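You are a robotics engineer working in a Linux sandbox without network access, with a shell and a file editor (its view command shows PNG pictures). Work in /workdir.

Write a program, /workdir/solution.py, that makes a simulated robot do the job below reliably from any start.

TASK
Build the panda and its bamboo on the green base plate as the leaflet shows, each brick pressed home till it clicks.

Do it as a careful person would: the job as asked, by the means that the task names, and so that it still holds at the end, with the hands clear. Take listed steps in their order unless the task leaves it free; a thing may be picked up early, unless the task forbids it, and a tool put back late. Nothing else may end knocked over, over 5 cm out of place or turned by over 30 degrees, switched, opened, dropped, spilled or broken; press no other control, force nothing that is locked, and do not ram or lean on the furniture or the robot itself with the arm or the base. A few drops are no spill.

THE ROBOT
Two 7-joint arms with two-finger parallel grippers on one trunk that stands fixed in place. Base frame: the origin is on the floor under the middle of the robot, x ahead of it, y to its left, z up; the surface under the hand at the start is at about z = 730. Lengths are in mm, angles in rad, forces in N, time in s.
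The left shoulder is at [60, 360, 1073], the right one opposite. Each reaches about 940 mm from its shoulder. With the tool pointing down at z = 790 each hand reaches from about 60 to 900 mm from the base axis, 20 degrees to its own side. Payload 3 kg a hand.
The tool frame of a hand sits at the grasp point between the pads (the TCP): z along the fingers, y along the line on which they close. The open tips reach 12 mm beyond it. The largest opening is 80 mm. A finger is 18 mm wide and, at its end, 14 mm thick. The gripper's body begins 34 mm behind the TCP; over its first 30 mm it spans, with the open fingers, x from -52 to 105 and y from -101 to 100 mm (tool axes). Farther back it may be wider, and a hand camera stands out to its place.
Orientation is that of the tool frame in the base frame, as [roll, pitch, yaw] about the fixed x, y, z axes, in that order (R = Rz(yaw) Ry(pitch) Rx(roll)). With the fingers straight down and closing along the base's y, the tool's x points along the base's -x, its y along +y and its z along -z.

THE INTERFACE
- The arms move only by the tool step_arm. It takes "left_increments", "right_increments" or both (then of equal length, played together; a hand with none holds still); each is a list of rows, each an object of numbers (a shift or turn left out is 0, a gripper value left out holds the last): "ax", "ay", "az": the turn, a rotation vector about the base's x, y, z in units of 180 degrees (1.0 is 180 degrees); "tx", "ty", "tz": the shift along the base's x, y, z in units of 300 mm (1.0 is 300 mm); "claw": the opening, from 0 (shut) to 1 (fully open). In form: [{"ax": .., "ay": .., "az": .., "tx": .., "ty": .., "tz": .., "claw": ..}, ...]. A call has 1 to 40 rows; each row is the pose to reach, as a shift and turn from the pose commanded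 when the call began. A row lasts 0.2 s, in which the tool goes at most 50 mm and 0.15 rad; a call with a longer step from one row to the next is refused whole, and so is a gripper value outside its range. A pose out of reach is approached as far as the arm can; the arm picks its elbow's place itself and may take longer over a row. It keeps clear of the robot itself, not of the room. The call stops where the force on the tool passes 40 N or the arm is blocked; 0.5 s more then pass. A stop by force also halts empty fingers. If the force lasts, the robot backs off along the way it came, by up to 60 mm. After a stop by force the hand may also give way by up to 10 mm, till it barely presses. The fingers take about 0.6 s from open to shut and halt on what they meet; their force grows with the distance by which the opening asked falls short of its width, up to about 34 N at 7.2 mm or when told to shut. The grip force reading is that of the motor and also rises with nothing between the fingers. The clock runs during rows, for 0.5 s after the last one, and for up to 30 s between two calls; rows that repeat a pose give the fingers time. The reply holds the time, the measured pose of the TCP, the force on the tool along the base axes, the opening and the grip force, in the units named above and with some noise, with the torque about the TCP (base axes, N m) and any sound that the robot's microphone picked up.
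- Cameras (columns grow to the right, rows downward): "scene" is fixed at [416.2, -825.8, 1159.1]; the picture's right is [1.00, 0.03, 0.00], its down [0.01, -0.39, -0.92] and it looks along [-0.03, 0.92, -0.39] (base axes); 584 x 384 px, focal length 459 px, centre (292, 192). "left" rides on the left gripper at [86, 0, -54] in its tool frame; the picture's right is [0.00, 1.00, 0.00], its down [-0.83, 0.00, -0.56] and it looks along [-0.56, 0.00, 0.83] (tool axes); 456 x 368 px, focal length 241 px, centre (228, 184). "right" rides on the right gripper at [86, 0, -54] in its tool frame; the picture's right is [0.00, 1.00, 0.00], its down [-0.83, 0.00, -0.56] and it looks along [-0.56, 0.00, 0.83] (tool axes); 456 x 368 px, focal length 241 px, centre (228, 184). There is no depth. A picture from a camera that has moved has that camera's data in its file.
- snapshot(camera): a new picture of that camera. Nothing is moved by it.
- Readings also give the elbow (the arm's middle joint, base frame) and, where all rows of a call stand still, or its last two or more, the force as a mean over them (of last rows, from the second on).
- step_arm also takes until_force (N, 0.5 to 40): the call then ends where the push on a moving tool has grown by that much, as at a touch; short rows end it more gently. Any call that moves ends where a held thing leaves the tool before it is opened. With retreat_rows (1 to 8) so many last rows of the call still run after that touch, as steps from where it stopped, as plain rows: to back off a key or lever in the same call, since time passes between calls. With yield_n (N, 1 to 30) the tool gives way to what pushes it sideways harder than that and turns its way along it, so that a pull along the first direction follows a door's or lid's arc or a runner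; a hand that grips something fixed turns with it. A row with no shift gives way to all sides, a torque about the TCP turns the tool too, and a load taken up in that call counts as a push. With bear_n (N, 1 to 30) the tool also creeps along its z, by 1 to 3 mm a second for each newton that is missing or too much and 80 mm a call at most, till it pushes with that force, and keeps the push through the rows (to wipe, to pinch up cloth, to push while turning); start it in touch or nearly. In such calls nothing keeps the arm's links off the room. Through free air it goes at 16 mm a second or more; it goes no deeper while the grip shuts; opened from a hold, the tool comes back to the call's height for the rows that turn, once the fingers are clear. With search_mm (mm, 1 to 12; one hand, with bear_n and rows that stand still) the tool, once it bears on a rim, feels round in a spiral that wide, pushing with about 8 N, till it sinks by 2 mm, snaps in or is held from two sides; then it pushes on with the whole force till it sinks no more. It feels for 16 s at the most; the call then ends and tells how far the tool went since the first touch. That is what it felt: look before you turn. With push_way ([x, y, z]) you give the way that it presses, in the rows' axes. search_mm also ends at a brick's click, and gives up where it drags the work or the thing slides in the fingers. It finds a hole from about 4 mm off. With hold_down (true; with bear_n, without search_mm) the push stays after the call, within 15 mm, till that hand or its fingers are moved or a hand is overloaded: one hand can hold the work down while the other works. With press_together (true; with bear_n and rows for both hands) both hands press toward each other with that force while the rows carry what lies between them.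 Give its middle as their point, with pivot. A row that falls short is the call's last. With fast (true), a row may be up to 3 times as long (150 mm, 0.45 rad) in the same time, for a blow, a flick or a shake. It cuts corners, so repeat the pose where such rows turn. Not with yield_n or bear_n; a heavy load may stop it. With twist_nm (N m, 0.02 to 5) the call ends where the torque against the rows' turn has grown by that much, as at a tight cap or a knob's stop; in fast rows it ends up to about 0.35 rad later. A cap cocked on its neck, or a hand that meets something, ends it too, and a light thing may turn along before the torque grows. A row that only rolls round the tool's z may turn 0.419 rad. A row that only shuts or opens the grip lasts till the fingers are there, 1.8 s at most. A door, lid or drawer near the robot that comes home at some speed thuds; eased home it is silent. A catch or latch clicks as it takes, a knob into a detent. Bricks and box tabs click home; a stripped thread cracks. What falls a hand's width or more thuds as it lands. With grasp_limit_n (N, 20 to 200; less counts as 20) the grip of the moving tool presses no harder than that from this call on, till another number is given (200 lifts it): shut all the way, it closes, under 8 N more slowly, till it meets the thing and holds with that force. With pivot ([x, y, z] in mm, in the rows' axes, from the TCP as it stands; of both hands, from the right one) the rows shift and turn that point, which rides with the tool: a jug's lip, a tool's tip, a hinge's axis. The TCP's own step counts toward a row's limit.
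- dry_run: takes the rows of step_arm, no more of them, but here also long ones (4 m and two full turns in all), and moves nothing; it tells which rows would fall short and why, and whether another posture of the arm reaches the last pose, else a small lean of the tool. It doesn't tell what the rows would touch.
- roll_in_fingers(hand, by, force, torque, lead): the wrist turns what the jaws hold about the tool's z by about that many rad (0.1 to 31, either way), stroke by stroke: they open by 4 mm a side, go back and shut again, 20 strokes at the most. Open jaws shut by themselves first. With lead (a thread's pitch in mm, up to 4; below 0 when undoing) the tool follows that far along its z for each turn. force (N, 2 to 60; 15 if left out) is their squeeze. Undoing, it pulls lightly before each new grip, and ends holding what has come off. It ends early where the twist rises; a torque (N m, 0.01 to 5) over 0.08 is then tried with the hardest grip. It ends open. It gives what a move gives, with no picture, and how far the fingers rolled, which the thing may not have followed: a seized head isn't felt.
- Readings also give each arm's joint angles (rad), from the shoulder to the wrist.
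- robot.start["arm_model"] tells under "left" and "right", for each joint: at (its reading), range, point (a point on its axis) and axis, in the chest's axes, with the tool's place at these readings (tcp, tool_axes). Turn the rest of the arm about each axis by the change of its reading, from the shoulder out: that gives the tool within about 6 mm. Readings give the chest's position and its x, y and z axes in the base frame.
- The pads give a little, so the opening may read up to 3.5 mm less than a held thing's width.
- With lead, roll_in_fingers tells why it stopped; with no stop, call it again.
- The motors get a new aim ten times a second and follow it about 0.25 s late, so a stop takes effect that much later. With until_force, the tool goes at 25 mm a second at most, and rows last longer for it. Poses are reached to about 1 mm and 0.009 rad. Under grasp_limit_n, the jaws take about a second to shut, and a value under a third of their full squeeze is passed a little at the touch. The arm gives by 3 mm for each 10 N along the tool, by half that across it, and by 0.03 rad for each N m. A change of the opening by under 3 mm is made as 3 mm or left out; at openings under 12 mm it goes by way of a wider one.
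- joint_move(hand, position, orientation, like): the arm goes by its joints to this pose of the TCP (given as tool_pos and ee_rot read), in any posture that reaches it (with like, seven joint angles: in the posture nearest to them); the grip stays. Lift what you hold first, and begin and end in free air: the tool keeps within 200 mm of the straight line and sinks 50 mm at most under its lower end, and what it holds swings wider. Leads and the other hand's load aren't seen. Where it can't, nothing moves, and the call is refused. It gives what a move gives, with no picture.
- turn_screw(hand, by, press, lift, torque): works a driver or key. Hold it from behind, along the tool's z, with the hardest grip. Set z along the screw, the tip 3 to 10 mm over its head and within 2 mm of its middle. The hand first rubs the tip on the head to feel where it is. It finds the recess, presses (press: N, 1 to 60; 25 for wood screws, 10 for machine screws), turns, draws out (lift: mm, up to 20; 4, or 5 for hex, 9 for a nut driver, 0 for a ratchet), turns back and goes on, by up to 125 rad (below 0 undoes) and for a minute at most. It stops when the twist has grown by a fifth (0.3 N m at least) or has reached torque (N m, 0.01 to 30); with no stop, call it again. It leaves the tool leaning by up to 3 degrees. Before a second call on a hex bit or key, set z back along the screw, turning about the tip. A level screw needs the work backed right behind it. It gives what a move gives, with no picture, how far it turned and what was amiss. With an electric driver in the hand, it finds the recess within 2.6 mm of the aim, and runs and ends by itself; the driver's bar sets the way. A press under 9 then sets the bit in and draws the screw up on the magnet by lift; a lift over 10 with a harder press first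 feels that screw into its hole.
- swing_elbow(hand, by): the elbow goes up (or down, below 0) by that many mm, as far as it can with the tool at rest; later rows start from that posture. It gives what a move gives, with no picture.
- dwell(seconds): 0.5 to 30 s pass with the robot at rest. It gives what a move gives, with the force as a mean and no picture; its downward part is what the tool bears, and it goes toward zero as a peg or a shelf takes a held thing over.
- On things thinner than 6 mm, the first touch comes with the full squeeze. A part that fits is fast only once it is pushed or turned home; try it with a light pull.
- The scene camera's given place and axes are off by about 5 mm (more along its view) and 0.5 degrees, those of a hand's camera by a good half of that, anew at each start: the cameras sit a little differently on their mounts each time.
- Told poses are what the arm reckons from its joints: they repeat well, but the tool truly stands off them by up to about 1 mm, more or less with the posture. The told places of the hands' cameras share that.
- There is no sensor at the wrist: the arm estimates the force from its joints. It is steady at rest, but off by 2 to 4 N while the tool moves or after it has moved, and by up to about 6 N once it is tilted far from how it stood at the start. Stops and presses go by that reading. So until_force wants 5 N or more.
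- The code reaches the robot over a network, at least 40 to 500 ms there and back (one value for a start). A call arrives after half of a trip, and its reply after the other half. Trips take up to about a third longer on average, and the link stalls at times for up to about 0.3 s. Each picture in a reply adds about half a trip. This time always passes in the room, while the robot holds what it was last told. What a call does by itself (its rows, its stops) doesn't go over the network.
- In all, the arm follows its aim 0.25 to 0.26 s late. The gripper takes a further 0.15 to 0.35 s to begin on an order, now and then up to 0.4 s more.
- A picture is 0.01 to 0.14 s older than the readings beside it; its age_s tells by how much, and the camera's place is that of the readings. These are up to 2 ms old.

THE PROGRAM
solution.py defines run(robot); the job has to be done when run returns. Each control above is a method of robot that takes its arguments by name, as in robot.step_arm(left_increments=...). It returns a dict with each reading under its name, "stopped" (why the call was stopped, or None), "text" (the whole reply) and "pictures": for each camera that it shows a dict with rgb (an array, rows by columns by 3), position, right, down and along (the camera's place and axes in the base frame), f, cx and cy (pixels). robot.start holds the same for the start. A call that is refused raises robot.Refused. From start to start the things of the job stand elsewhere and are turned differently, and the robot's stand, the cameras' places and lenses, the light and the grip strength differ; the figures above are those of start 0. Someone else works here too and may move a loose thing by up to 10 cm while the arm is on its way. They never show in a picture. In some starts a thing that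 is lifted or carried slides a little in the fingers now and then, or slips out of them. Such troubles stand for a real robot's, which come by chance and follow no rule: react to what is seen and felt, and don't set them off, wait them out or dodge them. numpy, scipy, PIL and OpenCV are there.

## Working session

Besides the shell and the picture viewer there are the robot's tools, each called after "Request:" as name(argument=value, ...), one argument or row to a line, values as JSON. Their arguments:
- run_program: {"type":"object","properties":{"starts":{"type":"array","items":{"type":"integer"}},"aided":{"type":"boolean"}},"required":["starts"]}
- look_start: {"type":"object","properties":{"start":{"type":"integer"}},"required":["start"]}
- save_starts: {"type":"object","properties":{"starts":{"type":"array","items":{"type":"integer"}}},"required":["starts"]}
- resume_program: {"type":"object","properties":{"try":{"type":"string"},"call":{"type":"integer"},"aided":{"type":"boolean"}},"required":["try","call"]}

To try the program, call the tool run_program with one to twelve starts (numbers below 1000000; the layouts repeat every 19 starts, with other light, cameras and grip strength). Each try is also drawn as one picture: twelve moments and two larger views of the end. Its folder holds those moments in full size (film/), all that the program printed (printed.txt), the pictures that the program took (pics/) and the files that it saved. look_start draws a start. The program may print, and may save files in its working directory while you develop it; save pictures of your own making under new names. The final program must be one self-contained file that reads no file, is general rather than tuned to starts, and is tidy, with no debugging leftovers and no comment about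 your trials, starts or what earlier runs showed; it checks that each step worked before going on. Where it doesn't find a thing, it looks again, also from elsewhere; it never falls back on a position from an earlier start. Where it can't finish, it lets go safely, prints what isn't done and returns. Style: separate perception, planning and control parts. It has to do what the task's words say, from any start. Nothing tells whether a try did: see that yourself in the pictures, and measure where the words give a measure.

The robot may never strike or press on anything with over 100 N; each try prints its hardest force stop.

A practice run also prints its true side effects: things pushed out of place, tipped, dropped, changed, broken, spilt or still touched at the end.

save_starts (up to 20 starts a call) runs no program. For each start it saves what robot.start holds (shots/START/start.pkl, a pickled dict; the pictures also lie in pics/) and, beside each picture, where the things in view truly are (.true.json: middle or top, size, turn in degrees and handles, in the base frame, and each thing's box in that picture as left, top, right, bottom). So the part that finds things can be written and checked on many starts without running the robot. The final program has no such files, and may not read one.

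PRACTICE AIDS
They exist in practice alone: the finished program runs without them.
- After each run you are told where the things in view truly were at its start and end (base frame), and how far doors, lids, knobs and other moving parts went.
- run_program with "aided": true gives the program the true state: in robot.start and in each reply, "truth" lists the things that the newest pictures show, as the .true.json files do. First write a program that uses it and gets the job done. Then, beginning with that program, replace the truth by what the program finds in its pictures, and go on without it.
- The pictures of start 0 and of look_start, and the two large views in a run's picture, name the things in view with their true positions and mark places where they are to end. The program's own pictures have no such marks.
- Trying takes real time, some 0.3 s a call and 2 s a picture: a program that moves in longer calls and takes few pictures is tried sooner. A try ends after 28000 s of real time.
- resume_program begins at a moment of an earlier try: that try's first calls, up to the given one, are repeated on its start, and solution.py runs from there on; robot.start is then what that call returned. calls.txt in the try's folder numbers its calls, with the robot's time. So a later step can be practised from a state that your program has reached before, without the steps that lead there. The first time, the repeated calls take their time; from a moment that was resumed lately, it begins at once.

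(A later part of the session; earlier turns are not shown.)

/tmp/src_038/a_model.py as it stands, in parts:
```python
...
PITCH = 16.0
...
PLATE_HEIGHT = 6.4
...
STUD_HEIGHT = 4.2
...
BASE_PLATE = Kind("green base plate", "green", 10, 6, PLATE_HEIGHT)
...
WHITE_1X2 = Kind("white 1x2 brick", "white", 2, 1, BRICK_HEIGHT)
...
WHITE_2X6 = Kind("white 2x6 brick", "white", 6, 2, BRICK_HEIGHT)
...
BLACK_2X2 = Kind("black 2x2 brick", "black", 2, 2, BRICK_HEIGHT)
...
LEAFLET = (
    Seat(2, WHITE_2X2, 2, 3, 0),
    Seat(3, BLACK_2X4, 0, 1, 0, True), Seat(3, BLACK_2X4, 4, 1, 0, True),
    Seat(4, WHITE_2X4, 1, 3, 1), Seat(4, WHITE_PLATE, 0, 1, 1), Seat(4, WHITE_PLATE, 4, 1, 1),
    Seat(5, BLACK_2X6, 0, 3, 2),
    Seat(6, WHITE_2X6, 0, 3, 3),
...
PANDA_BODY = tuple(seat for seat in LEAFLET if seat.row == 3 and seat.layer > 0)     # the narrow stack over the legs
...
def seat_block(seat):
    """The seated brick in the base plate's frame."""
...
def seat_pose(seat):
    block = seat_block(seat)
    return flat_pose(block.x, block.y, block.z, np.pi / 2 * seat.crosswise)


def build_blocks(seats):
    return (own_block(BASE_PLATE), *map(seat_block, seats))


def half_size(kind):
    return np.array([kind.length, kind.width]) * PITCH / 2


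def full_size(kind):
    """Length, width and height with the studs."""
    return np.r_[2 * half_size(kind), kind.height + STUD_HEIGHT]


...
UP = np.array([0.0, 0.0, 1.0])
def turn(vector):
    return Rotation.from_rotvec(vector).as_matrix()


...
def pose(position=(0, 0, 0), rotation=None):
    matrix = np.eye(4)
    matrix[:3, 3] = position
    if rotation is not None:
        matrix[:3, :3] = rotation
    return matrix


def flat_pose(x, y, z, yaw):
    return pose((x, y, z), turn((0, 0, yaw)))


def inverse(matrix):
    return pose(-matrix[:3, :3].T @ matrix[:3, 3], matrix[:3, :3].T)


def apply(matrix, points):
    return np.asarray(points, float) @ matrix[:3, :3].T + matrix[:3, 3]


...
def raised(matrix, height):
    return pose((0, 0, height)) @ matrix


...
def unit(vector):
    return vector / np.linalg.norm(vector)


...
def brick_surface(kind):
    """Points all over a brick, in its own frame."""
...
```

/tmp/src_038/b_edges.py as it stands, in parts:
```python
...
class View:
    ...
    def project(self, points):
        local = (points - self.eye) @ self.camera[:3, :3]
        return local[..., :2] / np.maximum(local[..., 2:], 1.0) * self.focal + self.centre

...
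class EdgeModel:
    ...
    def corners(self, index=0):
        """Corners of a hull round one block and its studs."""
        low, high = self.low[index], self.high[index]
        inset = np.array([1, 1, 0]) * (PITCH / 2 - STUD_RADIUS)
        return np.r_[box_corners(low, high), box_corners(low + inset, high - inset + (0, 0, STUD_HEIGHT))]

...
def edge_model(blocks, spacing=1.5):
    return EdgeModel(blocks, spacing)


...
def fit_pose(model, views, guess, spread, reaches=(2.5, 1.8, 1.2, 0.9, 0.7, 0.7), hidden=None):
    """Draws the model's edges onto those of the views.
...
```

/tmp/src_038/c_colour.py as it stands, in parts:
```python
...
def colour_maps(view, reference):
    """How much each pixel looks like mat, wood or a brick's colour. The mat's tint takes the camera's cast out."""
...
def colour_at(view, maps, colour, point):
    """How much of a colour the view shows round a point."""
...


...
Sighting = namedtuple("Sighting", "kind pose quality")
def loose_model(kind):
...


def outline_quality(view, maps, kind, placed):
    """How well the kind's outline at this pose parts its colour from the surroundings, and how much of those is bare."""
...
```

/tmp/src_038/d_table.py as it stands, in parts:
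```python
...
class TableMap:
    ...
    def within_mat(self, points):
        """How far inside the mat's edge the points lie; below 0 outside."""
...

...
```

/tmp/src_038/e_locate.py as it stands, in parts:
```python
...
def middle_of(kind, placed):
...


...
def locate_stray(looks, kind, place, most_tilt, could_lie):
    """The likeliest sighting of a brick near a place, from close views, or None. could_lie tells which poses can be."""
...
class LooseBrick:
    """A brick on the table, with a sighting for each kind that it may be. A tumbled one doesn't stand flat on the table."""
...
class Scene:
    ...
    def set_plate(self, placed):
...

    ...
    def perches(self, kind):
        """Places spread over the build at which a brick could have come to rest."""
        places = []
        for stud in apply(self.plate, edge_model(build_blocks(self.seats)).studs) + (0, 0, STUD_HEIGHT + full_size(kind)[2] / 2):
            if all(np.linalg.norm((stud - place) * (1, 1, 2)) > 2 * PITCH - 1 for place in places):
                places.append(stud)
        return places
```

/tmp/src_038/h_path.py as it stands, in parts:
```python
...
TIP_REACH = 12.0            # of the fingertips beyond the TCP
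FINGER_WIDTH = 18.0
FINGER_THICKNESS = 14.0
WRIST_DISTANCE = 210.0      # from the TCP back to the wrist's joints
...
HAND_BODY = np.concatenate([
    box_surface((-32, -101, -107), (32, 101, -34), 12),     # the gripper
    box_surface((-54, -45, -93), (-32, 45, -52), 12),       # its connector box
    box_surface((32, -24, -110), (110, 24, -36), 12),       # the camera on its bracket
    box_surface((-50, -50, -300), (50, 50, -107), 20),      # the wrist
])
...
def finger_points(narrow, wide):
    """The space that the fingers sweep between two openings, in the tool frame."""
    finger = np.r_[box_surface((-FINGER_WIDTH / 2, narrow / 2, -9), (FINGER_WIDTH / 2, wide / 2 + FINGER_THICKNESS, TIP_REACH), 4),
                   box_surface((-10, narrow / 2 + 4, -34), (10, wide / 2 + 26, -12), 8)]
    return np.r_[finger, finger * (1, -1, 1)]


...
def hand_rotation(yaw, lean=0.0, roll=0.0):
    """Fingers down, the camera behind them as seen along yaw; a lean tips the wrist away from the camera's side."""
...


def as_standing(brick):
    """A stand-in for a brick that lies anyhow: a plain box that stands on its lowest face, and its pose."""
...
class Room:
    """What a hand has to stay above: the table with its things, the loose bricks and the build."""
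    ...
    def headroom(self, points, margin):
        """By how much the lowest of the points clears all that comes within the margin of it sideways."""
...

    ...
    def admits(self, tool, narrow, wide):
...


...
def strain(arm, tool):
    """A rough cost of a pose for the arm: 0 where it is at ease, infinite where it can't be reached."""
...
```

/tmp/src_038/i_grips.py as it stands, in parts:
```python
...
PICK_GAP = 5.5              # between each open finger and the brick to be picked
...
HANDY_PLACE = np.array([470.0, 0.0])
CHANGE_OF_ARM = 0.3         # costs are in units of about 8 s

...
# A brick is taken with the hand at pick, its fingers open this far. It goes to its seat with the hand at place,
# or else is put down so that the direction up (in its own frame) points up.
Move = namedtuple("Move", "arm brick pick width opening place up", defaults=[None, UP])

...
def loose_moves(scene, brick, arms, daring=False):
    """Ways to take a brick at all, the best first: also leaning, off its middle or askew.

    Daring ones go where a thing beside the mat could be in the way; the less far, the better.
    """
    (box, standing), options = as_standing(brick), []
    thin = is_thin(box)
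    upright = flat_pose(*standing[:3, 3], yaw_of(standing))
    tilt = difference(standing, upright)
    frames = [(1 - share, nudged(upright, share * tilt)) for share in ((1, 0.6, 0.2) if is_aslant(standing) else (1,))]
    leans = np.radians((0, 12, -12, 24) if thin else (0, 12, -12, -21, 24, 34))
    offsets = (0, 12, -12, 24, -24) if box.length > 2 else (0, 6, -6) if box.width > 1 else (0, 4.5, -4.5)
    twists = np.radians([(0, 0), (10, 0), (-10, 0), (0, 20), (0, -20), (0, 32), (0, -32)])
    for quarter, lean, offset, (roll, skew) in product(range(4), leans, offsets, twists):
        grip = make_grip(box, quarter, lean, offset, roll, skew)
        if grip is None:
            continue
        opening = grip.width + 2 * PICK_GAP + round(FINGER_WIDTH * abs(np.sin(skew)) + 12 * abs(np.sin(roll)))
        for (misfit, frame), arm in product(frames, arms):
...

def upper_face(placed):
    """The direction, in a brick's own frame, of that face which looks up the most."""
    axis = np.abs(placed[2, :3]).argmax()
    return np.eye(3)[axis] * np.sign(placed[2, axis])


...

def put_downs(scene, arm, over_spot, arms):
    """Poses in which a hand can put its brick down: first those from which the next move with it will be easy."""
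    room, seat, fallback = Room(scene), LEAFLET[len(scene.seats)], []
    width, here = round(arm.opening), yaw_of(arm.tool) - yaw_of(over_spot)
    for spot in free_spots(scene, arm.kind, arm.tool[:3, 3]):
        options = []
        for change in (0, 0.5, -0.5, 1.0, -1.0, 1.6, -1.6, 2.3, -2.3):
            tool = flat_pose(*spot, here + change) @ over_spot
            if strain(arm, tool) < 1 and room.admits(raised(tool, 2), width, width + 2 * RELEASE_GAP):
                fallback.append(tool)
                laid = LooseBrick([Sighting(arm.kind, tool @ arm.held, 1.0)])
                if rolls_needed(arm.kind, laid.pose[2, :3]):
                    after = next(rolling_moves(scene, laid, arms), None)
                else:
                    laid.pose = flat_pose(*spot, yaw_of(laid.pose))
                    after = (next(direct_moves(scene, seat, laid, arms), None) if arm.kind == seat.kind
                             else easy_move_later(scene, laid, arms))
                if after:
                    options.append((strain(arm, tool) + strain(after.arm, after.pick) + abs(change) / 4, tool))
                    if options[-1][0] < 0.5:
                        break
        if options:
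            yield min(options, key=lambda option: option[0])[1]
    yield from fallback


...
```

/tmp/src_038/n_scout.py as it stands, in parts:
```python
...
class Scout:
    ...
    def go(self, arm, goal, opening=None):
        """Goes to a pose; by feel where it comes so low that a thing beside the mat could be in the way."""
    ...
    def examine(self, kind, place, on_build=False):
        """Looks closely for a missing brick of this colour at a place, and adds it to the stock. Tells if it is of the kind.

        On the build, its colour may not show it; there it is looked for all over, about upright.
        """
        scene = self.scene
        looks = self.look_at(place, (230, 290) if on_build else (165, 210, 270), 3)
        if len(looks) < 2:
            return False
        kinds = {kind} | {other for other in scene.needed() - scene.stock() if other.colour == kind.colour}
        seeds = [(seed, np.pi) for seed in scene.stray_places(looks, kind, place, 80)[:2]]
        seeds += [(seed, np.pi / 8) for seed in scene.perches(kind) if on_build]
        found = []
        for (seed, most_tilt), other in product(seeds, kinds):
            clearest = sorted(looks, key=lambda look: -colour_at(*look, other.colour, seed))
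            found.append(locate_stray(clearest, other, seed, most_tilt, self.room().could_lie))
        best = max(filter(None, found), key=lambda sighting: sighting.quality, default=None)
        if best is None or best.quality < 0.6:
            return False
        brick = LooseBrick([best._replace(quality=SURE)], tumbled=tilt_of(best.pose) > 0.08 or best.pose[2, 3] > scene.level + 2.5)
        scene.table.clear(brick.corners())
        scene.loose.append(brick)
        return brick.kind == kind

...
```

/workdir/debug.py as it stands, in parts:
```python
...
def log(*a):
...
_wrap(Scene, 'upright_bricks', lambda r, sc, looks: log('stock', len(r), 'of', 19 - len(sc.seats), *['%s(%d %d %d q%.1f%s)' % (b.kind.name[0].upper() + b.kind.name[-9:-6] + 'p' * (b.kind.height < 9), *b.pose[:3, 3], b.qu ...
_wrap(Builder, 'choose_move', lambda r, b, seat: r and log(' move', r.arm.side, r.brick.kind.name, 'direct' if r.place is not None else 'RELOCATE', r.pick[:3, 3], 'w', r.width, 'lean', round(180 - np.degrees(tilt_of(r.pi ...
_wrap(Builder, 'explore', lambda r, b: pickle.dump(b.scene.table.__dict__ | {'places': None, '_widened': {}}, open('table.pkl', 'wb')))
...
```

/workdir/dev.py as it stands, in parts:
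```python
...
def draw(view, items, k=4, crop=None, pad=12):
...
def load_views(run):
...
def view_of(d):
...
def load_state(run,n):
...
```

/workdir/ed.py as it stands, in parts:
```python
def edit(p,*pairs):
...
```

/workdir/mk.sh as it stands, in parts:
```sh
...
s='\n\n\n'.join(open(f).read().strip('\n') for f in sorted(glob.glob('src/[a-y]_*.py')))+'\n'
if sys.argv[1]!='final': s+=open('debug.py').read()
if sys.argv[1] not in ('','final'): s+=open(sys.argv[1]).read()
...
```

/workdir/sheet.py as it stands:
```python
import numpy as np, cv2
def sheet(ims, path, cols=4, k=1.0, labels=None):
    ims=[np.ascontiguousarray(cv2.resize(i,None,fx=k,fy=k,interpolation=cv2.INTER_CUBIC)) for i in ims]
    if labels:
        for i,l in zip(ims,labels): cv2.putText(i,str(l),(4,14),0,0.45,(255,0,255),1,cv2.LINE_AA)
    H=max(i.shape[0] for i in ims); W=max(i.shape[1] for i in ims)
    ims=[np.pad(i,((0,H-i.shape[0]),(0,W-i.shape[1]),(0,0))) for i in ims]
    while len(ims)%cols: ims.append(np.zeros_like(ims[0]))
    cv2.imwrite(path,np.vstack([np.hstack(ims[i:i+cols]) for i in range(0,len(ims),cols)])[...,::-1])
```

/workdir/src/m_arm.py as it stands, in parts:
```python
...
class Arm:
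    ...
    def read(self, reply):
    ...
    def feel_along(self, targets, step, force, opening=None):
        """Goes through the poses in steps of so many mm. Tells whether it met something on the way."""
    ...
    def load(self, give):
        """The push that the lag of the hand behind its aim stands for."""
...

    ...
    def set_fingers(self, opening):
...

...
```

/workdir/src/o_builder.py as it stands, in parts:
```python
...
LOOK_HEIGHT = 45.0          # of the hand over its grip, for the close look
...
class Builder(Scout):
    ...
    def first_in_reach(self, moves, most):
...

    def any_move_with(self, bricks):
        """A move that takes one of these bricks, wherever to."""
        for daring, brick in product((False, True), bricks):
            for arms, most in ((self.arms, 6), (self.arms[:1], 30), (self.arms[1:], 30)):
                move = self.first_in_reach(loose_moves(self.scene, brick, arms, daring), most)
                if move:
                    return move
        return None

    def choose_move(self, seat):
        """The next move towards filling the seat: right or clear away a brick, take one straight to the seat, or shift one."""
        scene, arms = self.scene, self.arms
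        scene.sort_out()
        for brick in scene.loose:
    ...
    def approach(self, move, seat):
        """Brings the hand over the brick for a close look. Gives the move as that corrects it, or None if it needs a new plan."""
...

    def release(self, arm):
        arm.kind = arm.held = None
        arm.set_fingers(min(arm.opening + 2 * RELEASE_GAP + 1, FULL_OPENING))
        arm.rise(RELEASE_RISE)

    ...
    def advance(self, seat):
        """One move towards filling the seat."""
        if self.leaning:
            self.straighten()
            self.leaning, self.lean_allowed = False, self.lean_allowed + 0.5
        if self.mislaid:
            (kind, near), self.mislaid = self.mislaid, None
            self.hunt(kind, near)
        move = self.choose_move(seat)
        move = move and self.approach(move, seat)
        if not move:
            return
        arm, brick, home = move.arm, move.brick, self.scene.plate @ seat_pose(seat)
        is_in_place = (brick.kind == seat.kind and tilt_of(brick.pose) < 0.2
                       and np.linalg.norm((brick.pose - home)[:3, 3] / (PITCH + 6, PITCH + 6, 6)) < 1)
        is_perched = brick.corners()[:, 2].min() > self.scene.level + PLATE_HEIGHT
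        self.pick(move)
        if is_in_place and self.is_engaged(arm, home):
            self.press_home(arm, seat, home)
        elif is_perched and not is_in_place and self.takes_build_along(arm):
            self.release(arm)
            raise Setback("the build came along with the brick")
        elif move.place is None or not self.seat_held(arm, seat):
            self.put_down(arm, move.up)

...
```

View /workdir/runs/039_start150/film.png

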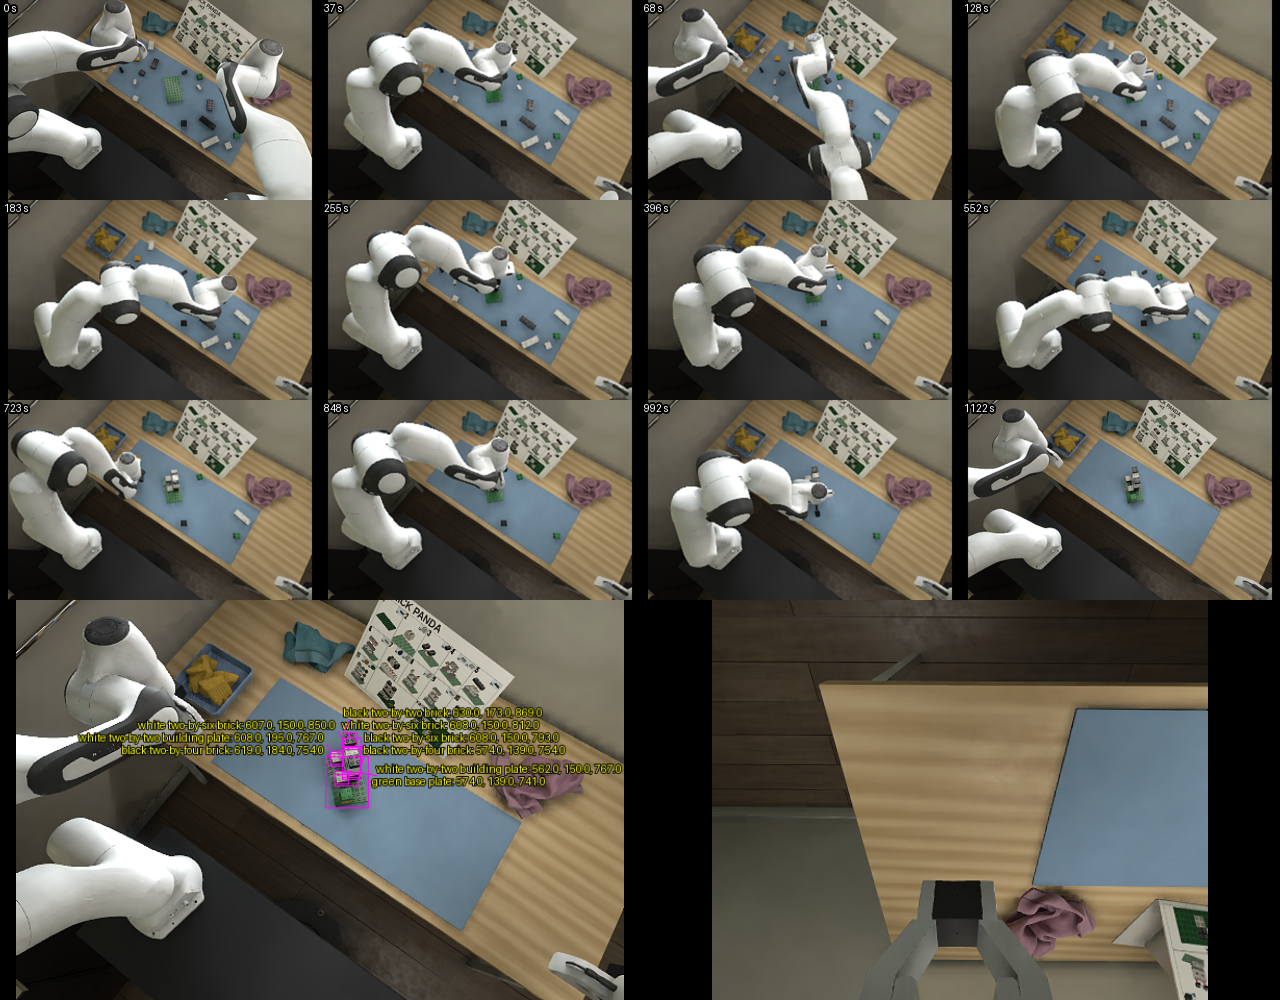

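```bash
cd /workdir; python3 - <<'E'
import glob,re,pickle,numpy as np
np.set_printoptions(precision=0,suppress=True)
for d in sorted(glob.glob('runs/03[3-9]_*')):
    try: L=open(d+'/log.txt').read().split('\n')
    except: continue
    seat=None; done=max([int(m) for l in L for m in re.findall(r'== seat (\d+)',l)]+[-1])
    for i,l in enumerate(L):
        m=re.search(r'== seat (\d+)',l)
        if m: seat=int(m[1])
        if 'INJECTED drop' in l or ('INJECTED' in l and 'loss' not in l):
            j=next((k for k in range(i,min(len(L),i+90)) if 'EXAMINE True' in L[k]),None)
            rel=z=None
            if j:
                fits=[]
                for x in L[j-1::-1]:
                    if 'stray fit' not in x: break
                    m=re.search(r"\('([\d.]+)', array\(\[([^\]]*)\]\), 'z', array\(\[([^\]]*)\]",x)
                    if m: fits.append((float(m[1]),m[2],m[3]))
                q,p,z=max(fits); s=pickle.load(open(d+f'/state{seat}.pkl','rb'))
                rel=(np.linalg.inv(s['plate'])@np.r_[[float(x) for x in p.split(',')],1])[:3]
            print(d[5:],seat,rel,z,'reached',done)
E
```

```text
038_start133 4 [-64. -18.  33.] -0. ,  0.2, 10.  reached 19
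038_start135 1 [-66.   0.  20.]  0. , -0.2, 10.  reached 19
038_start135 7 [-32.  15.  77.] -0.3,  0. , 10.  reached 19
038_start135 9 [-71.  16.  96.]  -0.6, -10. ,  -0.  reached 19
038_start136 1 [-66.   0.  20.]  0., -0., 10. reached 13
038_start136 13 [-20.  18. 116.] -1.2, -2.7, -9.6 reached 13
038_start138 8 [-33.  16.  97.] -0. , -0.1, 10.  reached 19
038_start138 18 [ 63. -16.  60.] -0.6,  0.3, 10.  reached 19
038_start140 11 [-93.  17.  11.] -0.1,  8.7,  4.9 reached 12
038_start141 3 [-33.  17.  40.] -0. ,  0.1, 10.  reached 19
038_start141 10 [ 7. 17. 96.] 10. ,  0.8,  0.3 reached 19
038_start143 13 [-28.  13. 121.] -0.2,  7. , -7.2 reached 13
```

```bash
cd /workdir; rm -f v/*.png; cat > t.py <<'E'
from dev import *
import sys
ims=[]
for run,seat,ns in (('038_start136',13,(92,93,94)),('038_start143',13,(60,61,62)),('038_start143',13,(65,66,67)),('038_start143',13,(74,75,76))):
    vs=load_views(run); sc,arms=load_state(run,seat); sc.plate=vs[ns[0]]['plate']
    looks=[(v,colour_maps(v,v.d['tint'])) for v in (view_of(vs[n]) for n in ns)]
    kind=LEAFLET[seat].kind; home=sc.plate@seat_pose(LEAFLET[seat]); seed=middle_of(kind,raised(home,6))
    clearest = sorted(looks, key=lambda look: -colour_at(*look, kind.colour, seed))
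    t=time.time(); s=locate_stray(clearest,kind,seed,np.pi/8,Room(sc).could_lie)
    print(run,ns,s and (round(s.quality,2),(inverse(home)@s.pose)[:3,3],s.pose[:3,2]),time.time()-t)
    f=fit_pose(loose_model(kind),[v for v,_ in looks],raised(home,3),[5,5,5,.2,.2,.2],reaches=(4, 3, 2.5, 1.8, 1.5, 1.2, 0.9, 0.7, 0.7))
    print('   direct',round(f.support+np.mean([outline_quality(*l,kind,f.pose)[0] for l in looks])/2,2),(inverse(home)@f.pose)[:3,3],f.pose[:3,2])
    row=[]
    for v,_ in looks:
        c=v.project(seed[None])[0].astype(int); x,y=np.clip(c-(75,65),0,(306,238))
        row.append(draw(v,[(loose_model(kind),s.pose)] if s else [],3,(x,y,x+150,y+130)))
    ims.append(np.hstack(row))
cv2.imwrite('v/a.png',np.vstack(ims)[...,::-1])
E
python3 t.py
```

```text
038_start136 (92, 93, 94) (np.float32(1.1), array([ 0.1 , -0.75,  3.49]), array([0.01, 0.01, 1.  ])) 3.687873363494873
   direct 1.1 [ 0.1  -0.74  3.49] [0.01 0.01 1.  ]
038_start143 (60, 61, 62) (np.float32(1.04), array([2.36, 0.08, 3.83]), array([0., 0., 1.])) 3.5513010025024414
   direct 1.05 [2.35 0.1  3.84] [0. 0. 1.]
038_start143 (65, 66, 67) (np.float32(0.99), array([2.3 , 0.55, 4.05]), array([ 0.01, -0.01,  1.  ])) 3.3129384517669678
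   direct 0.99 [2.34 0.47 4.01] [ 0.   -0.01  1.  ]
038_start143 (74, 75, 76) (np.float32(0.99), array([0.04, 0.37, 0.97]), array([0.02, 0.02, 1.  ])) 3.269979238510132
   direct 0.98 [0.03 0.37 0.95] [0.02 0.02 1.  ]
```

View /workdir/v/a.png

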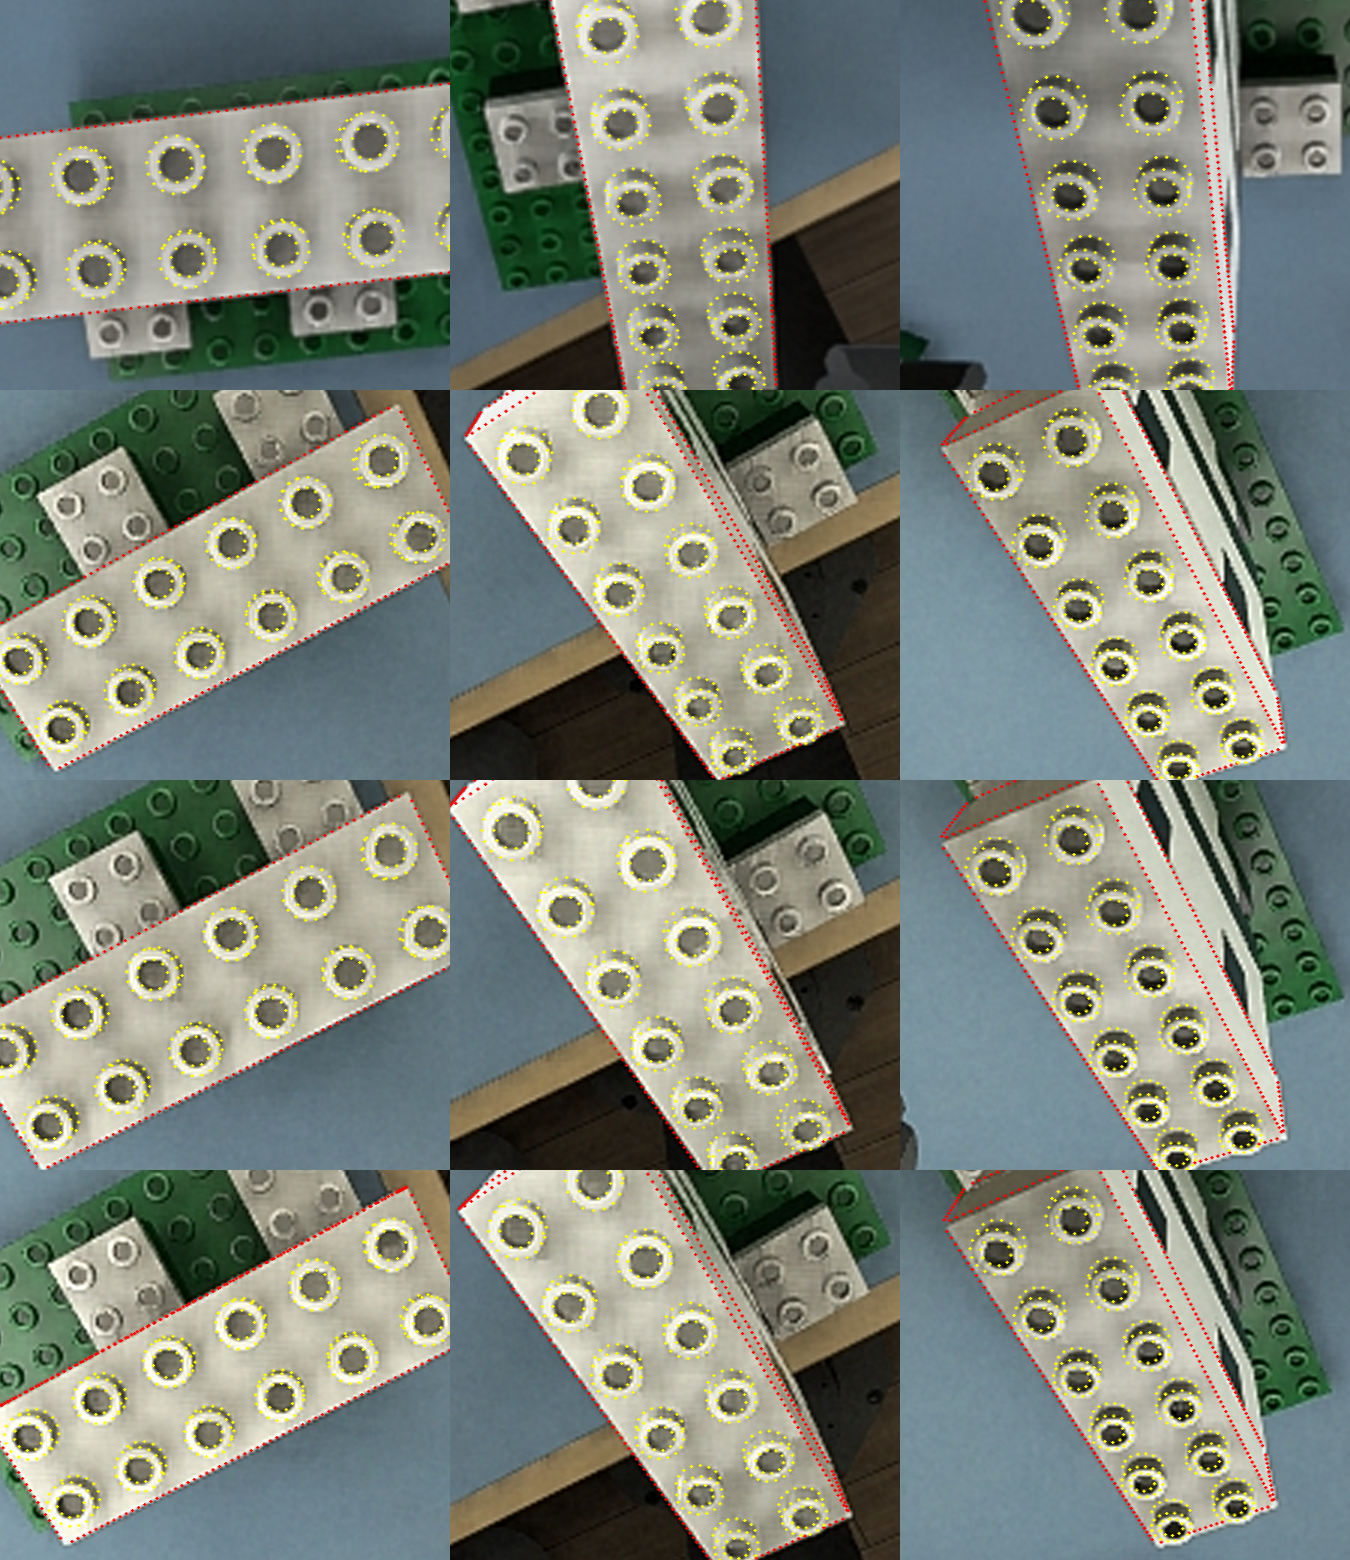

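```bash
cd /workdir; python3 - <<'E'
from ed import *
edit('src/e_locate.py',('''        """Places spread over the build at which a brick could have come to rest."""
        places = []
        for stud in apply(self.plate, edge_model(build_blocks(self.seats)).studs) + (0, 0, STUD_HEIGHT + full_size(kind)[2] / 2):
''','''        """Places spread over the build at which a brick could have come to rest; the first is over the next seat."""
        rise = (STUD_HEIGHT + full_size(kind)[2] / 2) * UP
        places = [(self.plate @ seat_pose(LEAFLET[len(self.seats)]))[:3, 3] + rise]
        for stud in apply(self.plate, edge_model(build_blocks(self.seats)).studs) + rise:
'''))
edit('src/n_scout.py',('''        seeds += [(seed, np.pi / 8) for seed in scene.perches(kind) if on_build]
''','''        seeds += [(seed, np.pi / 8) for index, seed in enumerate(scene.perches(kind))
                  if on_build or (index == 0 and np.linalg.norm((seed - place)[:2]) < 80)]
'''))
E
cat src/b_edges.py | head -150
```

```text
# ======================================================================================
# Perception: pictures and edge models
# ======================================================================================

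BLACK_INSET = 0.22          # in a picture, the light round a black brick eats this far into it


class View:
    """A picture with the poses of its hand and its camera (x right, y down, z along the view)."""

    def __init__(self, picture, tool, mount):
        self.rgb = np.asarray(picture["rgb"])[..., :3]
        self.tool, self.camera = tool, tool @ mount
        self.focal = picture["f"]
        self.centre = np.array([picture["cx"], picture["cy"]]) - 0.5
        self.hidden = np.zeros(self.rgb.shape[:2], np.uint8)
        self.smooth = cv2.GaussianBlur(self.rgb.astype(np.float32), (0, 0), 0.6)
        self.slope_x = cv2.Scharr(self.smooth, cv2.CV_32F, 1, 0, scale=1 / 32)
        self.slope_y = cv2.Scharr(self.smooth, cv2.CV_32F, 0, 1, scale=1 / 32)
        self.grain = max(0.4, float(np.percentile(np.linalg.norm(self.slope_x, axis=2), 40)))

    @property
    def eye(self):
        return self.camera[:3, 3]

    def project(self, points):
        local = (points - self.eye) @ self.camera[:3, :3]
        return local[..., :2] / np.maximum(local[..., 2:], 1.0) * self.focal + self.centre

    def on_level(self, pixels, z):
        """Where the rays through these pixels meet the level z."""
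        flat = (np.asarray(pixels, float) - self.centre) / self.focal
        rays = np.concatenate([flat, np.ones(flat.shape[:-1] + (1,))], -1) @ self.camera[:3, :3].T
        return self.eye + rays * (z - self.eye[2]) / np.minimum(rays[..., 2:], -1e-3)

    def outline(self, corners, grow=0):
        """Mask of the convex body with these corners."""
        mask = np.zeros_like(self.hidden)
        hull = cv2.convexHull(np.round(self.project(corners) * 16).astype(np.int32))
        cv2.fillConvexPoly(mask, hull, 1, shift=4)
        return cv2.dilate(mask, np.ones((2 * grow + 1,) * 2, np.uint8)) if grow else mask

    def shows(self, pixels, hidden=None, margin=3):
        rows, columns = self.hidden.shape
        x, y = np.round(pixels).astype(int).T
        inside = (x >= margin) & (x < columns - margin) & (y >= margin) & (y < rows - margin)
        mask = self.hidden if hidden is None else hidden
        return inside & (mask[y.clip(0, rows - 1), x.clip(0, columns - 1)] == 0)

    def sample(self, image, pixels):
        return cv2.remap(image, pixels.astype(np.float32), None, cv2.INTER_CUBIC, borderMode=cv2.BORDER_REPLICATE)

    def edge_profiles(self, pixels, normals, offsets, glint):
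        """The strength of the edge along each normal at the offsets, and of what runs across it.

        With glint (pixels), a thin bright line counts as one edge at its middle, not as two beside it.
        """
        taps = pixels[:, None] + normals[:, None] * offsets[None, :, None]
        slope_x, slope_y = self.sample(self.slope_x, taps), self.sample(self.slope_y, taps)
        nx, ny = normals[:, 0, None, None], normals[:, 1, None, None]
        slope = slope_x * nx + slope_y * ny
        bend = np.gradient(slope, offsets[1] - offsets[0], axis=1) * np.float32(glint)[:, None, None]
        return np.sqrt((slope ** 2 + bend ** 2).sum(2)), np.linalg.norm(slope_y * nx - slope_x * ny, axis=2)

    @cached_property
    def edge_field(self):
        """Thinned edges as vectors of twice their normal's angle, so that both polarities count alike."""
        xx, yy = (self.slope_x ** 2).sum(2), (self.slope_y ** 2).sum(2)
        xy = 2 * (self.slope_x * self.slope_y).sum(2)
        power = np.hypot(xx - yy, xy) + 1e-6
        angle = 0.5 * np.arctan2(xy, xx - yy)
        normal = np.dstack([np.cos(angle), np.sin(angle)])
        grid = np.dstack(np.meshgrid(np.arange(xx.shape[1]), np.arange(xx.shape[0])))
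        ridge = (power >= self.sample(power, grid + normal)) & (power >= self.sample(power, grid - normal))
        weight = ridge / (power + (5 * self.grain) ** 2)
        return 2.2 * cv2.GaussianBlur(np.dstack([(xx - yy) * weight, xy * weight]).astype(np.float32), (0, 0), 0.9)


class EdgeModel:
    """Points along the edges of a body of blocks, with their tangents."""

    def __init__(self, blocks, spacing=1.5):
        self.blocks = blocks
        half = np.array([(b.columns * PITCH / 2, b.rows * PITCH / 2, 0) for b in blocks])
        middle = np.array([(b.x, b.y, b.z) for b in blocks])
        inset = np.array([[BLACK_INSET * (b.colour == "black")] for b in blocks]) + (PLAY, PLAY, 0)
        self.low = middle - half + inset
        self.high = middle + half - inset + [(0, 0, b.height) for b in blocks]
        studs = np.array([(b.x + (i - (b.columns - 1) / 2) * PITCH, b.y + (j - (b.rows - 1) / 2) * PITCH, b.z + b.height)
                          for b in blocks for i in range(b.columns) for j in range(b.rows)])
        self.studs = studs[self._block_at(studs + (0, 0, 1)) < 0]
        box_edges = list(self._box_edges(spacing))
        edges = [*box_edges, *self._stud_edges(spacing)]
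        self.points = np.concatenate([points for points, _ in edges])
        self.tangents = np.concatenate([np.broadcast_to(tangents, points.shape) for points, tangents in edges])
        self.on_box = np.arange(len(self.points)) < sum(len(points) for points, _ in box_edges)
        self.weight = np.where(self.on_box, 1.0, 0.5)
        self.glint = np.where(self.on_box, 1.1, 0.0)

    def _block_at(self, points):
        inside = ((points[:, None] > self.low) & (points[:, None] < self.high)).all(2)
        return np.where(inside.any(1), inside.argmax(1), -1)

    def _box_edges(self, spacing):
        """All box edges but for the seams between flush blocks of one colour."""
        colours = np.array([b.colour for b in self.blocks] + [""])
        for index, (low, high) in enumerate(zip(self.low, self.high)):
            for axis, sides in product(range(3), product((0, 1), repeat=2)):
                length = high[axis] - low[axis]
                count = max(2, round((length - 2) / spacing))
                points = np.zeros((count, 3))
                points[:, axis] = low[axis] + 1 + (length - 2) * (np.arange(count) + 0.5) / count
                outward = []
                for other, side in zip([a for a in range(3) if a != axis], sides):
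                    points[:, other] = (low, high)[side][other]
                    outward.append(np.eye(3)[other] * (2 * side - 1))
                first, second, diagonal = (colours[self._block_at(points + a * outward[0] + b * outward[1])]
                                           for a, b in ((1, -1), (-1, 1), (1, 1)))
                own = colours[index]
                seam = ((first == own) & (second == "") | (second == own) & (first == "")) & (diagonal == "")
                buried = (first != "") & (second != "")
                yield points[~seam & ~buried], np.eye(3)[axis]

    def _stud_edges(self, spacing):
        """The rim, the bore and the foot of each open stud."""
        for radius, z in ((STUD_RADIUS, STUD_HEIGHT), (BORE_RADIUS, STUD_HEIGHT), (STUD_RADIUS, 0.0)):
            count = 2 * max(3, round(np.pi * radius / spacing / 1.3))
            angle = 2 * np.pi * (np.arange(count) + 0.5) / count
            ring = np.stack([radius * np.cos(angle), radius * np.sin(angle), np.full(count, z)], 1)
            tangent = np.stack([-np.sin(angle), np.cos(angle), np.zeros(count)], 1)
            yield (self.studs[:, None] + ring).reshape(-1, 3), np.tile(tangent, (len(self.studs), 1))

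    def unobstructed(self, eye):
        """Which points the body itself leaves open to an eye at this place of its own frame."""
        rays = eye - self.points
        rays = np.where(np.abs(rays) < 1e-6, 1e-6, rays)
        near = (self.low + 0.03 - self.points[:, None]) / rays[:, None]
        far = (self.high - 0.03 - self.points[:, None]) / rays[:, None]
        enter, leave = np.minimum(near, far).max(2), np.maximum(near, far).min(2)
        clear = ~((enter < leave) & (leave > 0)).any(1)
        index = np.flatnonzero(clear)
        points, rays = self.points[index], rays[index]
        foot = (self.studs[:, 2] - points[:, 2:]) / rays[:, 2:]
        top = foot + (STUD_HEIGHT - 0.05) / rays[:, 2:]
        first, last = np.maximum(np.minimum(foot, top), 0), np.maximum(foot, top)
        dx, dy = self.studs[:, 0] - points[:, :1], self.studs[:, 1] - points[:, 1:2]
        closest = (dx * rays[:, :1] + dy * rays[:, 1:2]) / (rays[:, :1] ** 2 + rays[:, 1:2] ** 2)
        closest = np.minimum(np.maximum(closest, first), last)
        gap = np.hypot(dx - closest * rays[:, :1], dy - closest * rays[:, 1:2])
        clear[index] = ~((last > 0) & (gap < STUD_RADIUS - 0.05)).any(1)
```

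```bash
cd /workdir; python3 - <<'E'
from ed import *
edit('src/i_grips.py',('''CHANGE_OF_ARM = 0.3 ''','''BUILD_SHIFT = 42.0          # frees a brick that lies against the panda
CHANGE_OF_ARM = 0.3 '''),
('''# or else is put down so that the direction up (in its own frame) points up.
''','''# or else is put down so that the direction up (in its own frame) points up. With no brick, the whole build is moved.
'''),
('''(0, 12, -12, -21, 24, 34))''','''(0, 12, -12, -21, -28, 24, 34))'''),
('''def put_downs(scene''','''def build_shifts(scene, brick, arms):
    """Ways to take the build by the panda's body and set it down farther from a brick that it shuts in, the best first."""
    top = max(block.z + block.height for block in build_blocks(scene.seats)) + STUD_HEIGHT
    body, width, room, trial = seat_block(PANDA_BODY[0]), 2 * PITCH, Room(scene), copy(scene)
    away = unit((apply(scene.plate, (body.x, body.y, 0)) - middle_of(brick.kind, brick.pose)) * (1, 1, 0))
    picks = [scene.plate @ pose((body.x, body.y, top + 7 - FINGER_LENGTH), hand_rotation(yaw)) for yaw in (0, np.pi)]
    picks = [pick for pick in picks if room.admits(pick, width + 3, width + 2 * PICK_GAP)]
    if is_perched(scene, brick) or next(loose_moves(scene, brick, arms), None):
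        return
    for angle in (0, 0.5, -0.5, 1.0, -1.0):
        shift = pose(turn((0, 0, angle)) @ away * BUILD_SHIFT)
        trial.plate = shift @ scene.plate
        beside = [np.abs(apply(inverse(trial.plate) @ other.pose, brick_surface(other.kind))[:, :2]) for other in scene.loose]
        if (all((points > half_size(BASE_PLATE) + 6).any(1).all() for points in beside)
                and scene.table.within_mat(apply(trial.plate, loose_model(BASE_PLATE).corners())).min() > -10
                and next(loose_moves(trial, brick, arms), None)):
            for arm, pick in sorted(product(arms, picks), key=lambda pair: strain(*pair)):
                if strain(arm, shift @ pick) < np.inf and room.headroom(apply(shift @ pick, HAND_BODY), 4) > 4:
                    yield Move(arm, None, pick, width, width + 2 * PICK_GAP, shift @ pick)


def put_downs(scene'''),
('''def upper_face(placed):''','''def is_perched(scene, brick):
    return brick.corners()[:, 2].min() > scene.level + PLATE_HEIGHT


def upper_face(placed):'''))
edit('src/h_path.py',('''FINGER_WIDTH = 18.0
''','''FINGER_LENGTH = 34.0        # from the TCP back to the gripper's body
FINGER_WIDTH = 18.0
'''),("(32, 101, -34), 12),     # the gripper","(32, 101, -FINGER_LENGTH), 12),     # the gripper"),
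("(-10, narrow / 2 + 4, -34)","(-10, narrow / 2 + 4, -FINGER_LENGTH)"))
s=open('src/h_path.py').read()
import re
s=s.replace("(-32, 45, -52), 12),       #","(-32, 45, -52), 12),                  #").replace("(110, 24, -36), 12),       #","(110, 24, -36), 12),                  #").replace("(50, 50, -107), 20),      #","(50, 50, -107), 20),                 #")
open('src/h_path.py','w').write(s)
edit('src/o_builder.py',('''        if move:
            return move
        scene.loose = [brick for brick in scene.loose if brick not in bricks[:1]]
        self.mislaid, self.tried = (seat.kind, (bricks[0].pose if bricks else scene.plate)[:3, 3]), []
        return None
''','''        if move:
            return move
        shut_in = next((brick for brick in bricks + scene.loose if brick.kind == seat.kind and not brick.spare), None)
        move = shut_in and self.first_in_reach(build_shifts(scene, shut_in, arms), 4)
        scene.loose = [brick for brick in scene.loose if brick is not shut_in]
        self.mislaid, self.tried = (seat.kind, (shut_in.pose if shut_in else scene.plate)[:3, 3]), []
        return move
'''),
('''    def release(self, arm):''','''    def shift_build(self, move):
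        arm = move.arm
        self.go(arm, raised(move.pick, LOOK_HEIGHT), move.opening)
        if not arm.feel_along([move.pick], 5, 7):
            arm.set_fingers(0)
            arm.feel_along([raised(move.pick, 4), raised(move.place, 4), raised(move.place, -3)], 4, 7)
            self.scene.set_plate(arm.tool @ inverse(move.pick) @ self.scene.plate)
            arm.set_fingers(move.opening)
        arm.rise(LOOK_HEIGHT)

    def release(self, arm):'''),
('''        move = move and self.approach(move, seat)
        if not move:
            return
''','''        if move and not move.brick:
            self.shift_build(move)
            return
        move = move and self.approach(move, seat)
        if not move:
            return
'''),
('''        is_perched = brick.corners()[:, 2].min() > self.scene.level + PLATE_HEIGHT
''',''),
('''        elif is_perched and not''','''        elif is_perched(self.scene, brick) and not'''))
edit('debug.py',("r and log(' move', r.arm.side, r.brick.kind.name,","r and log(' move', r.arm.side, r.brick.kind.name if r.brick else 'BUILDSHIFT %s' % (r.place - r.pick)[:3, 3],"))
E
sed -n 10,24p src/h_path.py
cat > t.py <<'E'
from dev import *
run='038_start140'; sc,arms=load_state(run,12)
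for b in sc.loose: print(b.kind.name,b.pose[:3,3])
vs=load_views(run); looks=[(v,colour_maps(v,v.d['tint'])) for v in (view_of(vs[n]) for n in (96,97,98))]
s=locate_stray(looks,WHITE_1X2,np.array([521.5,-162.6,754.2]),np.pi,Room(sc).could_lie)
b=LooseBrick([s],True); sc.loose=[x for x in sc.loose if x.kind!=WHITE_1X2]+[b]
t=time.time(); print(next(loose_moves(sc,b,arms),None),time.time()-t)
for m in build_shifts(sc,b,arms): print(m.arm.side,m.pick[:3,3],(m.place-m.pick)[:3,3],time.time()-t)
E
python3 t.py
```

```text
WRIST_DISTANCE = 210.0      # from the TCP back to the wrist's joints
POINTING_DOWN = np.diag([-1.0, 1.0, -1.0])
ROW_SHIFT, ROW_TURN = 46.0, 0.142
CLOSE_CLEARANCE = 9.0
WIDE_CLEARANCE = 45.0       # also clears a brick that has fallen onto the build


HAND_BODY = np.concatenate([
    box_surface((-32, -101, -107), (32, 101, -FINGER_LENGTH), 12),     # the gripper
    box_surface((-54, -45, -93), (-32, 45, -52), 12),                  # its connector box
    box_surface((32, -24, -110), (110, 24, -36), 12),                  # the camera on its bracket
    box_surface((-50, -50, -300), (50, 50, -107), 20),                 # the wrist
])


green 2x2 brick [ 623.6  -326.13  735.87]
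green 2x2 brick [ 390.52 -149.23  735.89]
black 2x2 brick [ 421.89 -230.46  735.99]
white 2x6 brick [ 698.79 -402.48  735.95]
orange 2x2 brick [500.56 277.36 735.93]
black 2x2 brick [424.27 435.13 733.38]
white 1x2 brick [ 526.22 -166.16  742.57]
Move(arm=<dev.FakeArm object at 0x7fa94a523e00>, brick=<dev.LooseBrick object at 0x7fa963f16470>, pick=array([[  -0.01,   -1.  ,    0.04,  525.03],
       [  -0.89,    0.03,    0.46, -162.87],
       [  -0.46,   -0.03,   -0.89,  776.78],
       [   0.  ,    0.  ,    0.  ,    1.  ]]), width=np.float64(32.0), opening=np.float64(43.0), place=None, up=array([0., 0., 1.])) 1.068467140197754
```

```bash
cd /workdir; cat >> t.py <<'E'
print(b.pose, s.quality); box,st=as_standing(b); print(box,st)
m=next(loose_moves(sc,b,arms)); print(apply(inverse(st)@m.pick,[(0,16,12),(0,-16,12),(9,0,12),(-9,0,12)]))
E
python3 t.py | tail -14
```

```text
       [  -0.46,   -0.03,   -0.89,  776.78],
       [   0.  ,    0.  ,    0.  ,    1.  ]]), width=np.float64(32.0), opening=np.float64(43.0), place=None, up=array([0., 0., 1.])) 1.113260269165039
[[   1.      0.01   -0.06  525.82]
 [  -0.03    0.9    -0.43 -160.42]
 [   0.06    0.43    0.9   755.58]
 [   0.      0.      0.      1.  ]] 0.61839795
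Kind(name='white 1x2 brick', colour='white', length=2, width=1, height=19.2) [[   1.      0.01   -0.06  525.82]
 [  -0.03    0.9    -0.43 -160.42]
 [   0.06    0.43    0.9   755.58]
 [   0.      0.      0.      1.  ]]
[[-15.77   7.4    8.55]
 [ 16.22   7.18   7.86]
 [  0.16  -1.71   7.93]
 [  0.29  16.28   8.48]]
```

```bash
cd /workdir; cat > t.py <<'E'
from dev import *
run='038_start140'; sc,arms=load_state(run,12)
b=next(x for x in sc.loose if x.kind==WHITE_1X2); b.tumbled=True
t=time.time(); print(next(loose_moves(sc,b,arms),None),time.time()-t)
for m in build_shifts(sc,b,arms): print(m.arm.side,m.pick[:3,3],(m.place-m.pick)[:3,3],time.time()-t)
# map of reach and of shifts for an upright / lying brick round the panda
for seats,kind in ((12,WHITE_1X2),(15,BLACK_2X2),(13,WHITE_2X6)):
  sc.seats=LEAFLET[:seats]; rest=[x for x in sc.loose if x is not b and np.linalg.norm((x.pose-sc.plate)[:2,3])>200]
  for (u,v,yaw) in ((-82-8*kind.width,16,np.pi/2),(-92-8*kind.width,16,np.pi/2),(-105-8*kind.width,16,np.pi/2),(-32,50+8*kind.width,0),(-32,60+8*kind.width,0),(-70,50+8*kind.width,0),(-32,-50-8*kind.width,0)):
    x=LooseBrick([Sighting(kind,sc.plate@flat_pose(u,v,0,yaw),3)]); sc.loose=rest+[x]
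    m=next(loose_moves(sc,x,arms),None); sh=next(build_shifts(sc,x,arms),None)
    print(kind.name,u,v,'pick' if m else '-', sh and (sh.place-sh.pick)[:3,3]@sc.plate[:3,:3])
  b=x
E
python3 t.py
```

```text
None 3.4504008293151855
right [526.69 -97.48 815.4 ] [ 0.41 42.    0.  ] 7.696109294891357
left [526.69 -97.48 815.4 ] [ 0.41 42.    0.  ] 7.69781494140625
right [526.69 -97.48 815.4 ] [ 0.41 42.    0.  ] 7.699275732040405
right [526.69 -97.48 815.4 ] [-19.77  37.05   0.  ] 8.625698328018188
left [526.69 -97.48 815.4 ] [-19.77  37.05   0.  ] 8.627243995666504
right [526.69 -97.48 815.4 ] [20.5  36.66  0.  ] 9.547152996063232
left [526.69 -97.48 815.4 ] [20.5  36.66  0.  ] 9.548730373382568
right [526.69 -97.48 815.4 ] [20.5  36.66  0.  ] 9.550176858901978
right [526.69 -97.48 815.4 ] [-35.12  23.04   0.  ] 10.571752786636353
left [526.69 -97.48 815.4 ] [-35.12  23.04   0.  ] 10.573420524597168
right [526.69 -97.48 815.4 ] [-35.12  23.04   0.  ] 10.574968099594116
right [526.69 -97.48 815.4 ] [35.56 22.34  0.  ] 11.609100341796875
left [526.69 -97.48 815.4 ] [35.56 22.34  0.  ] 11.610838890075684
right [526.69 -97.48 815.4 ] [35.56 22.34  0.  ] 11.612446546554565
white 1x2 brick -90 16 - [42.  0.  0.]
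white 1x2 brick -100 16 - [42.  0.  0.]
white 1x2 brick -113 16 pick None
white 1x2 brick -32 58 pick None
white 1x2 brick -32 68 pick None
white 1x2 brick -70 58 pick None
white 1x2 brick -32 -58 pick None
black 2x2 brick -98 16 - [42.  0.  0.]
black 2x2 brick -108 16 pick None
black 2x2 brick -121 16 pick None
black 2x2 brick -32 66 pick None
black 2x2 brick -32 76 pick None
black 2x2 brick -70 66 pick None
black 2x2 brick -32 -66 pick None
white 2x6 brick -98 16 - [42.  0.  0.]
white 2x6 brick -108 16 - [42.  0.  0.]
white 2x6 brick -121 16 pick None
white 2x6 brick -32 66 - [  0. -42.   0.]
white 2x6 brick -32 76 - [ -0. -42.   0.]
white 2x6 brick -70 66 pick None
white 2x6 brick -32 -66 - [-0. 42.  0.]
```

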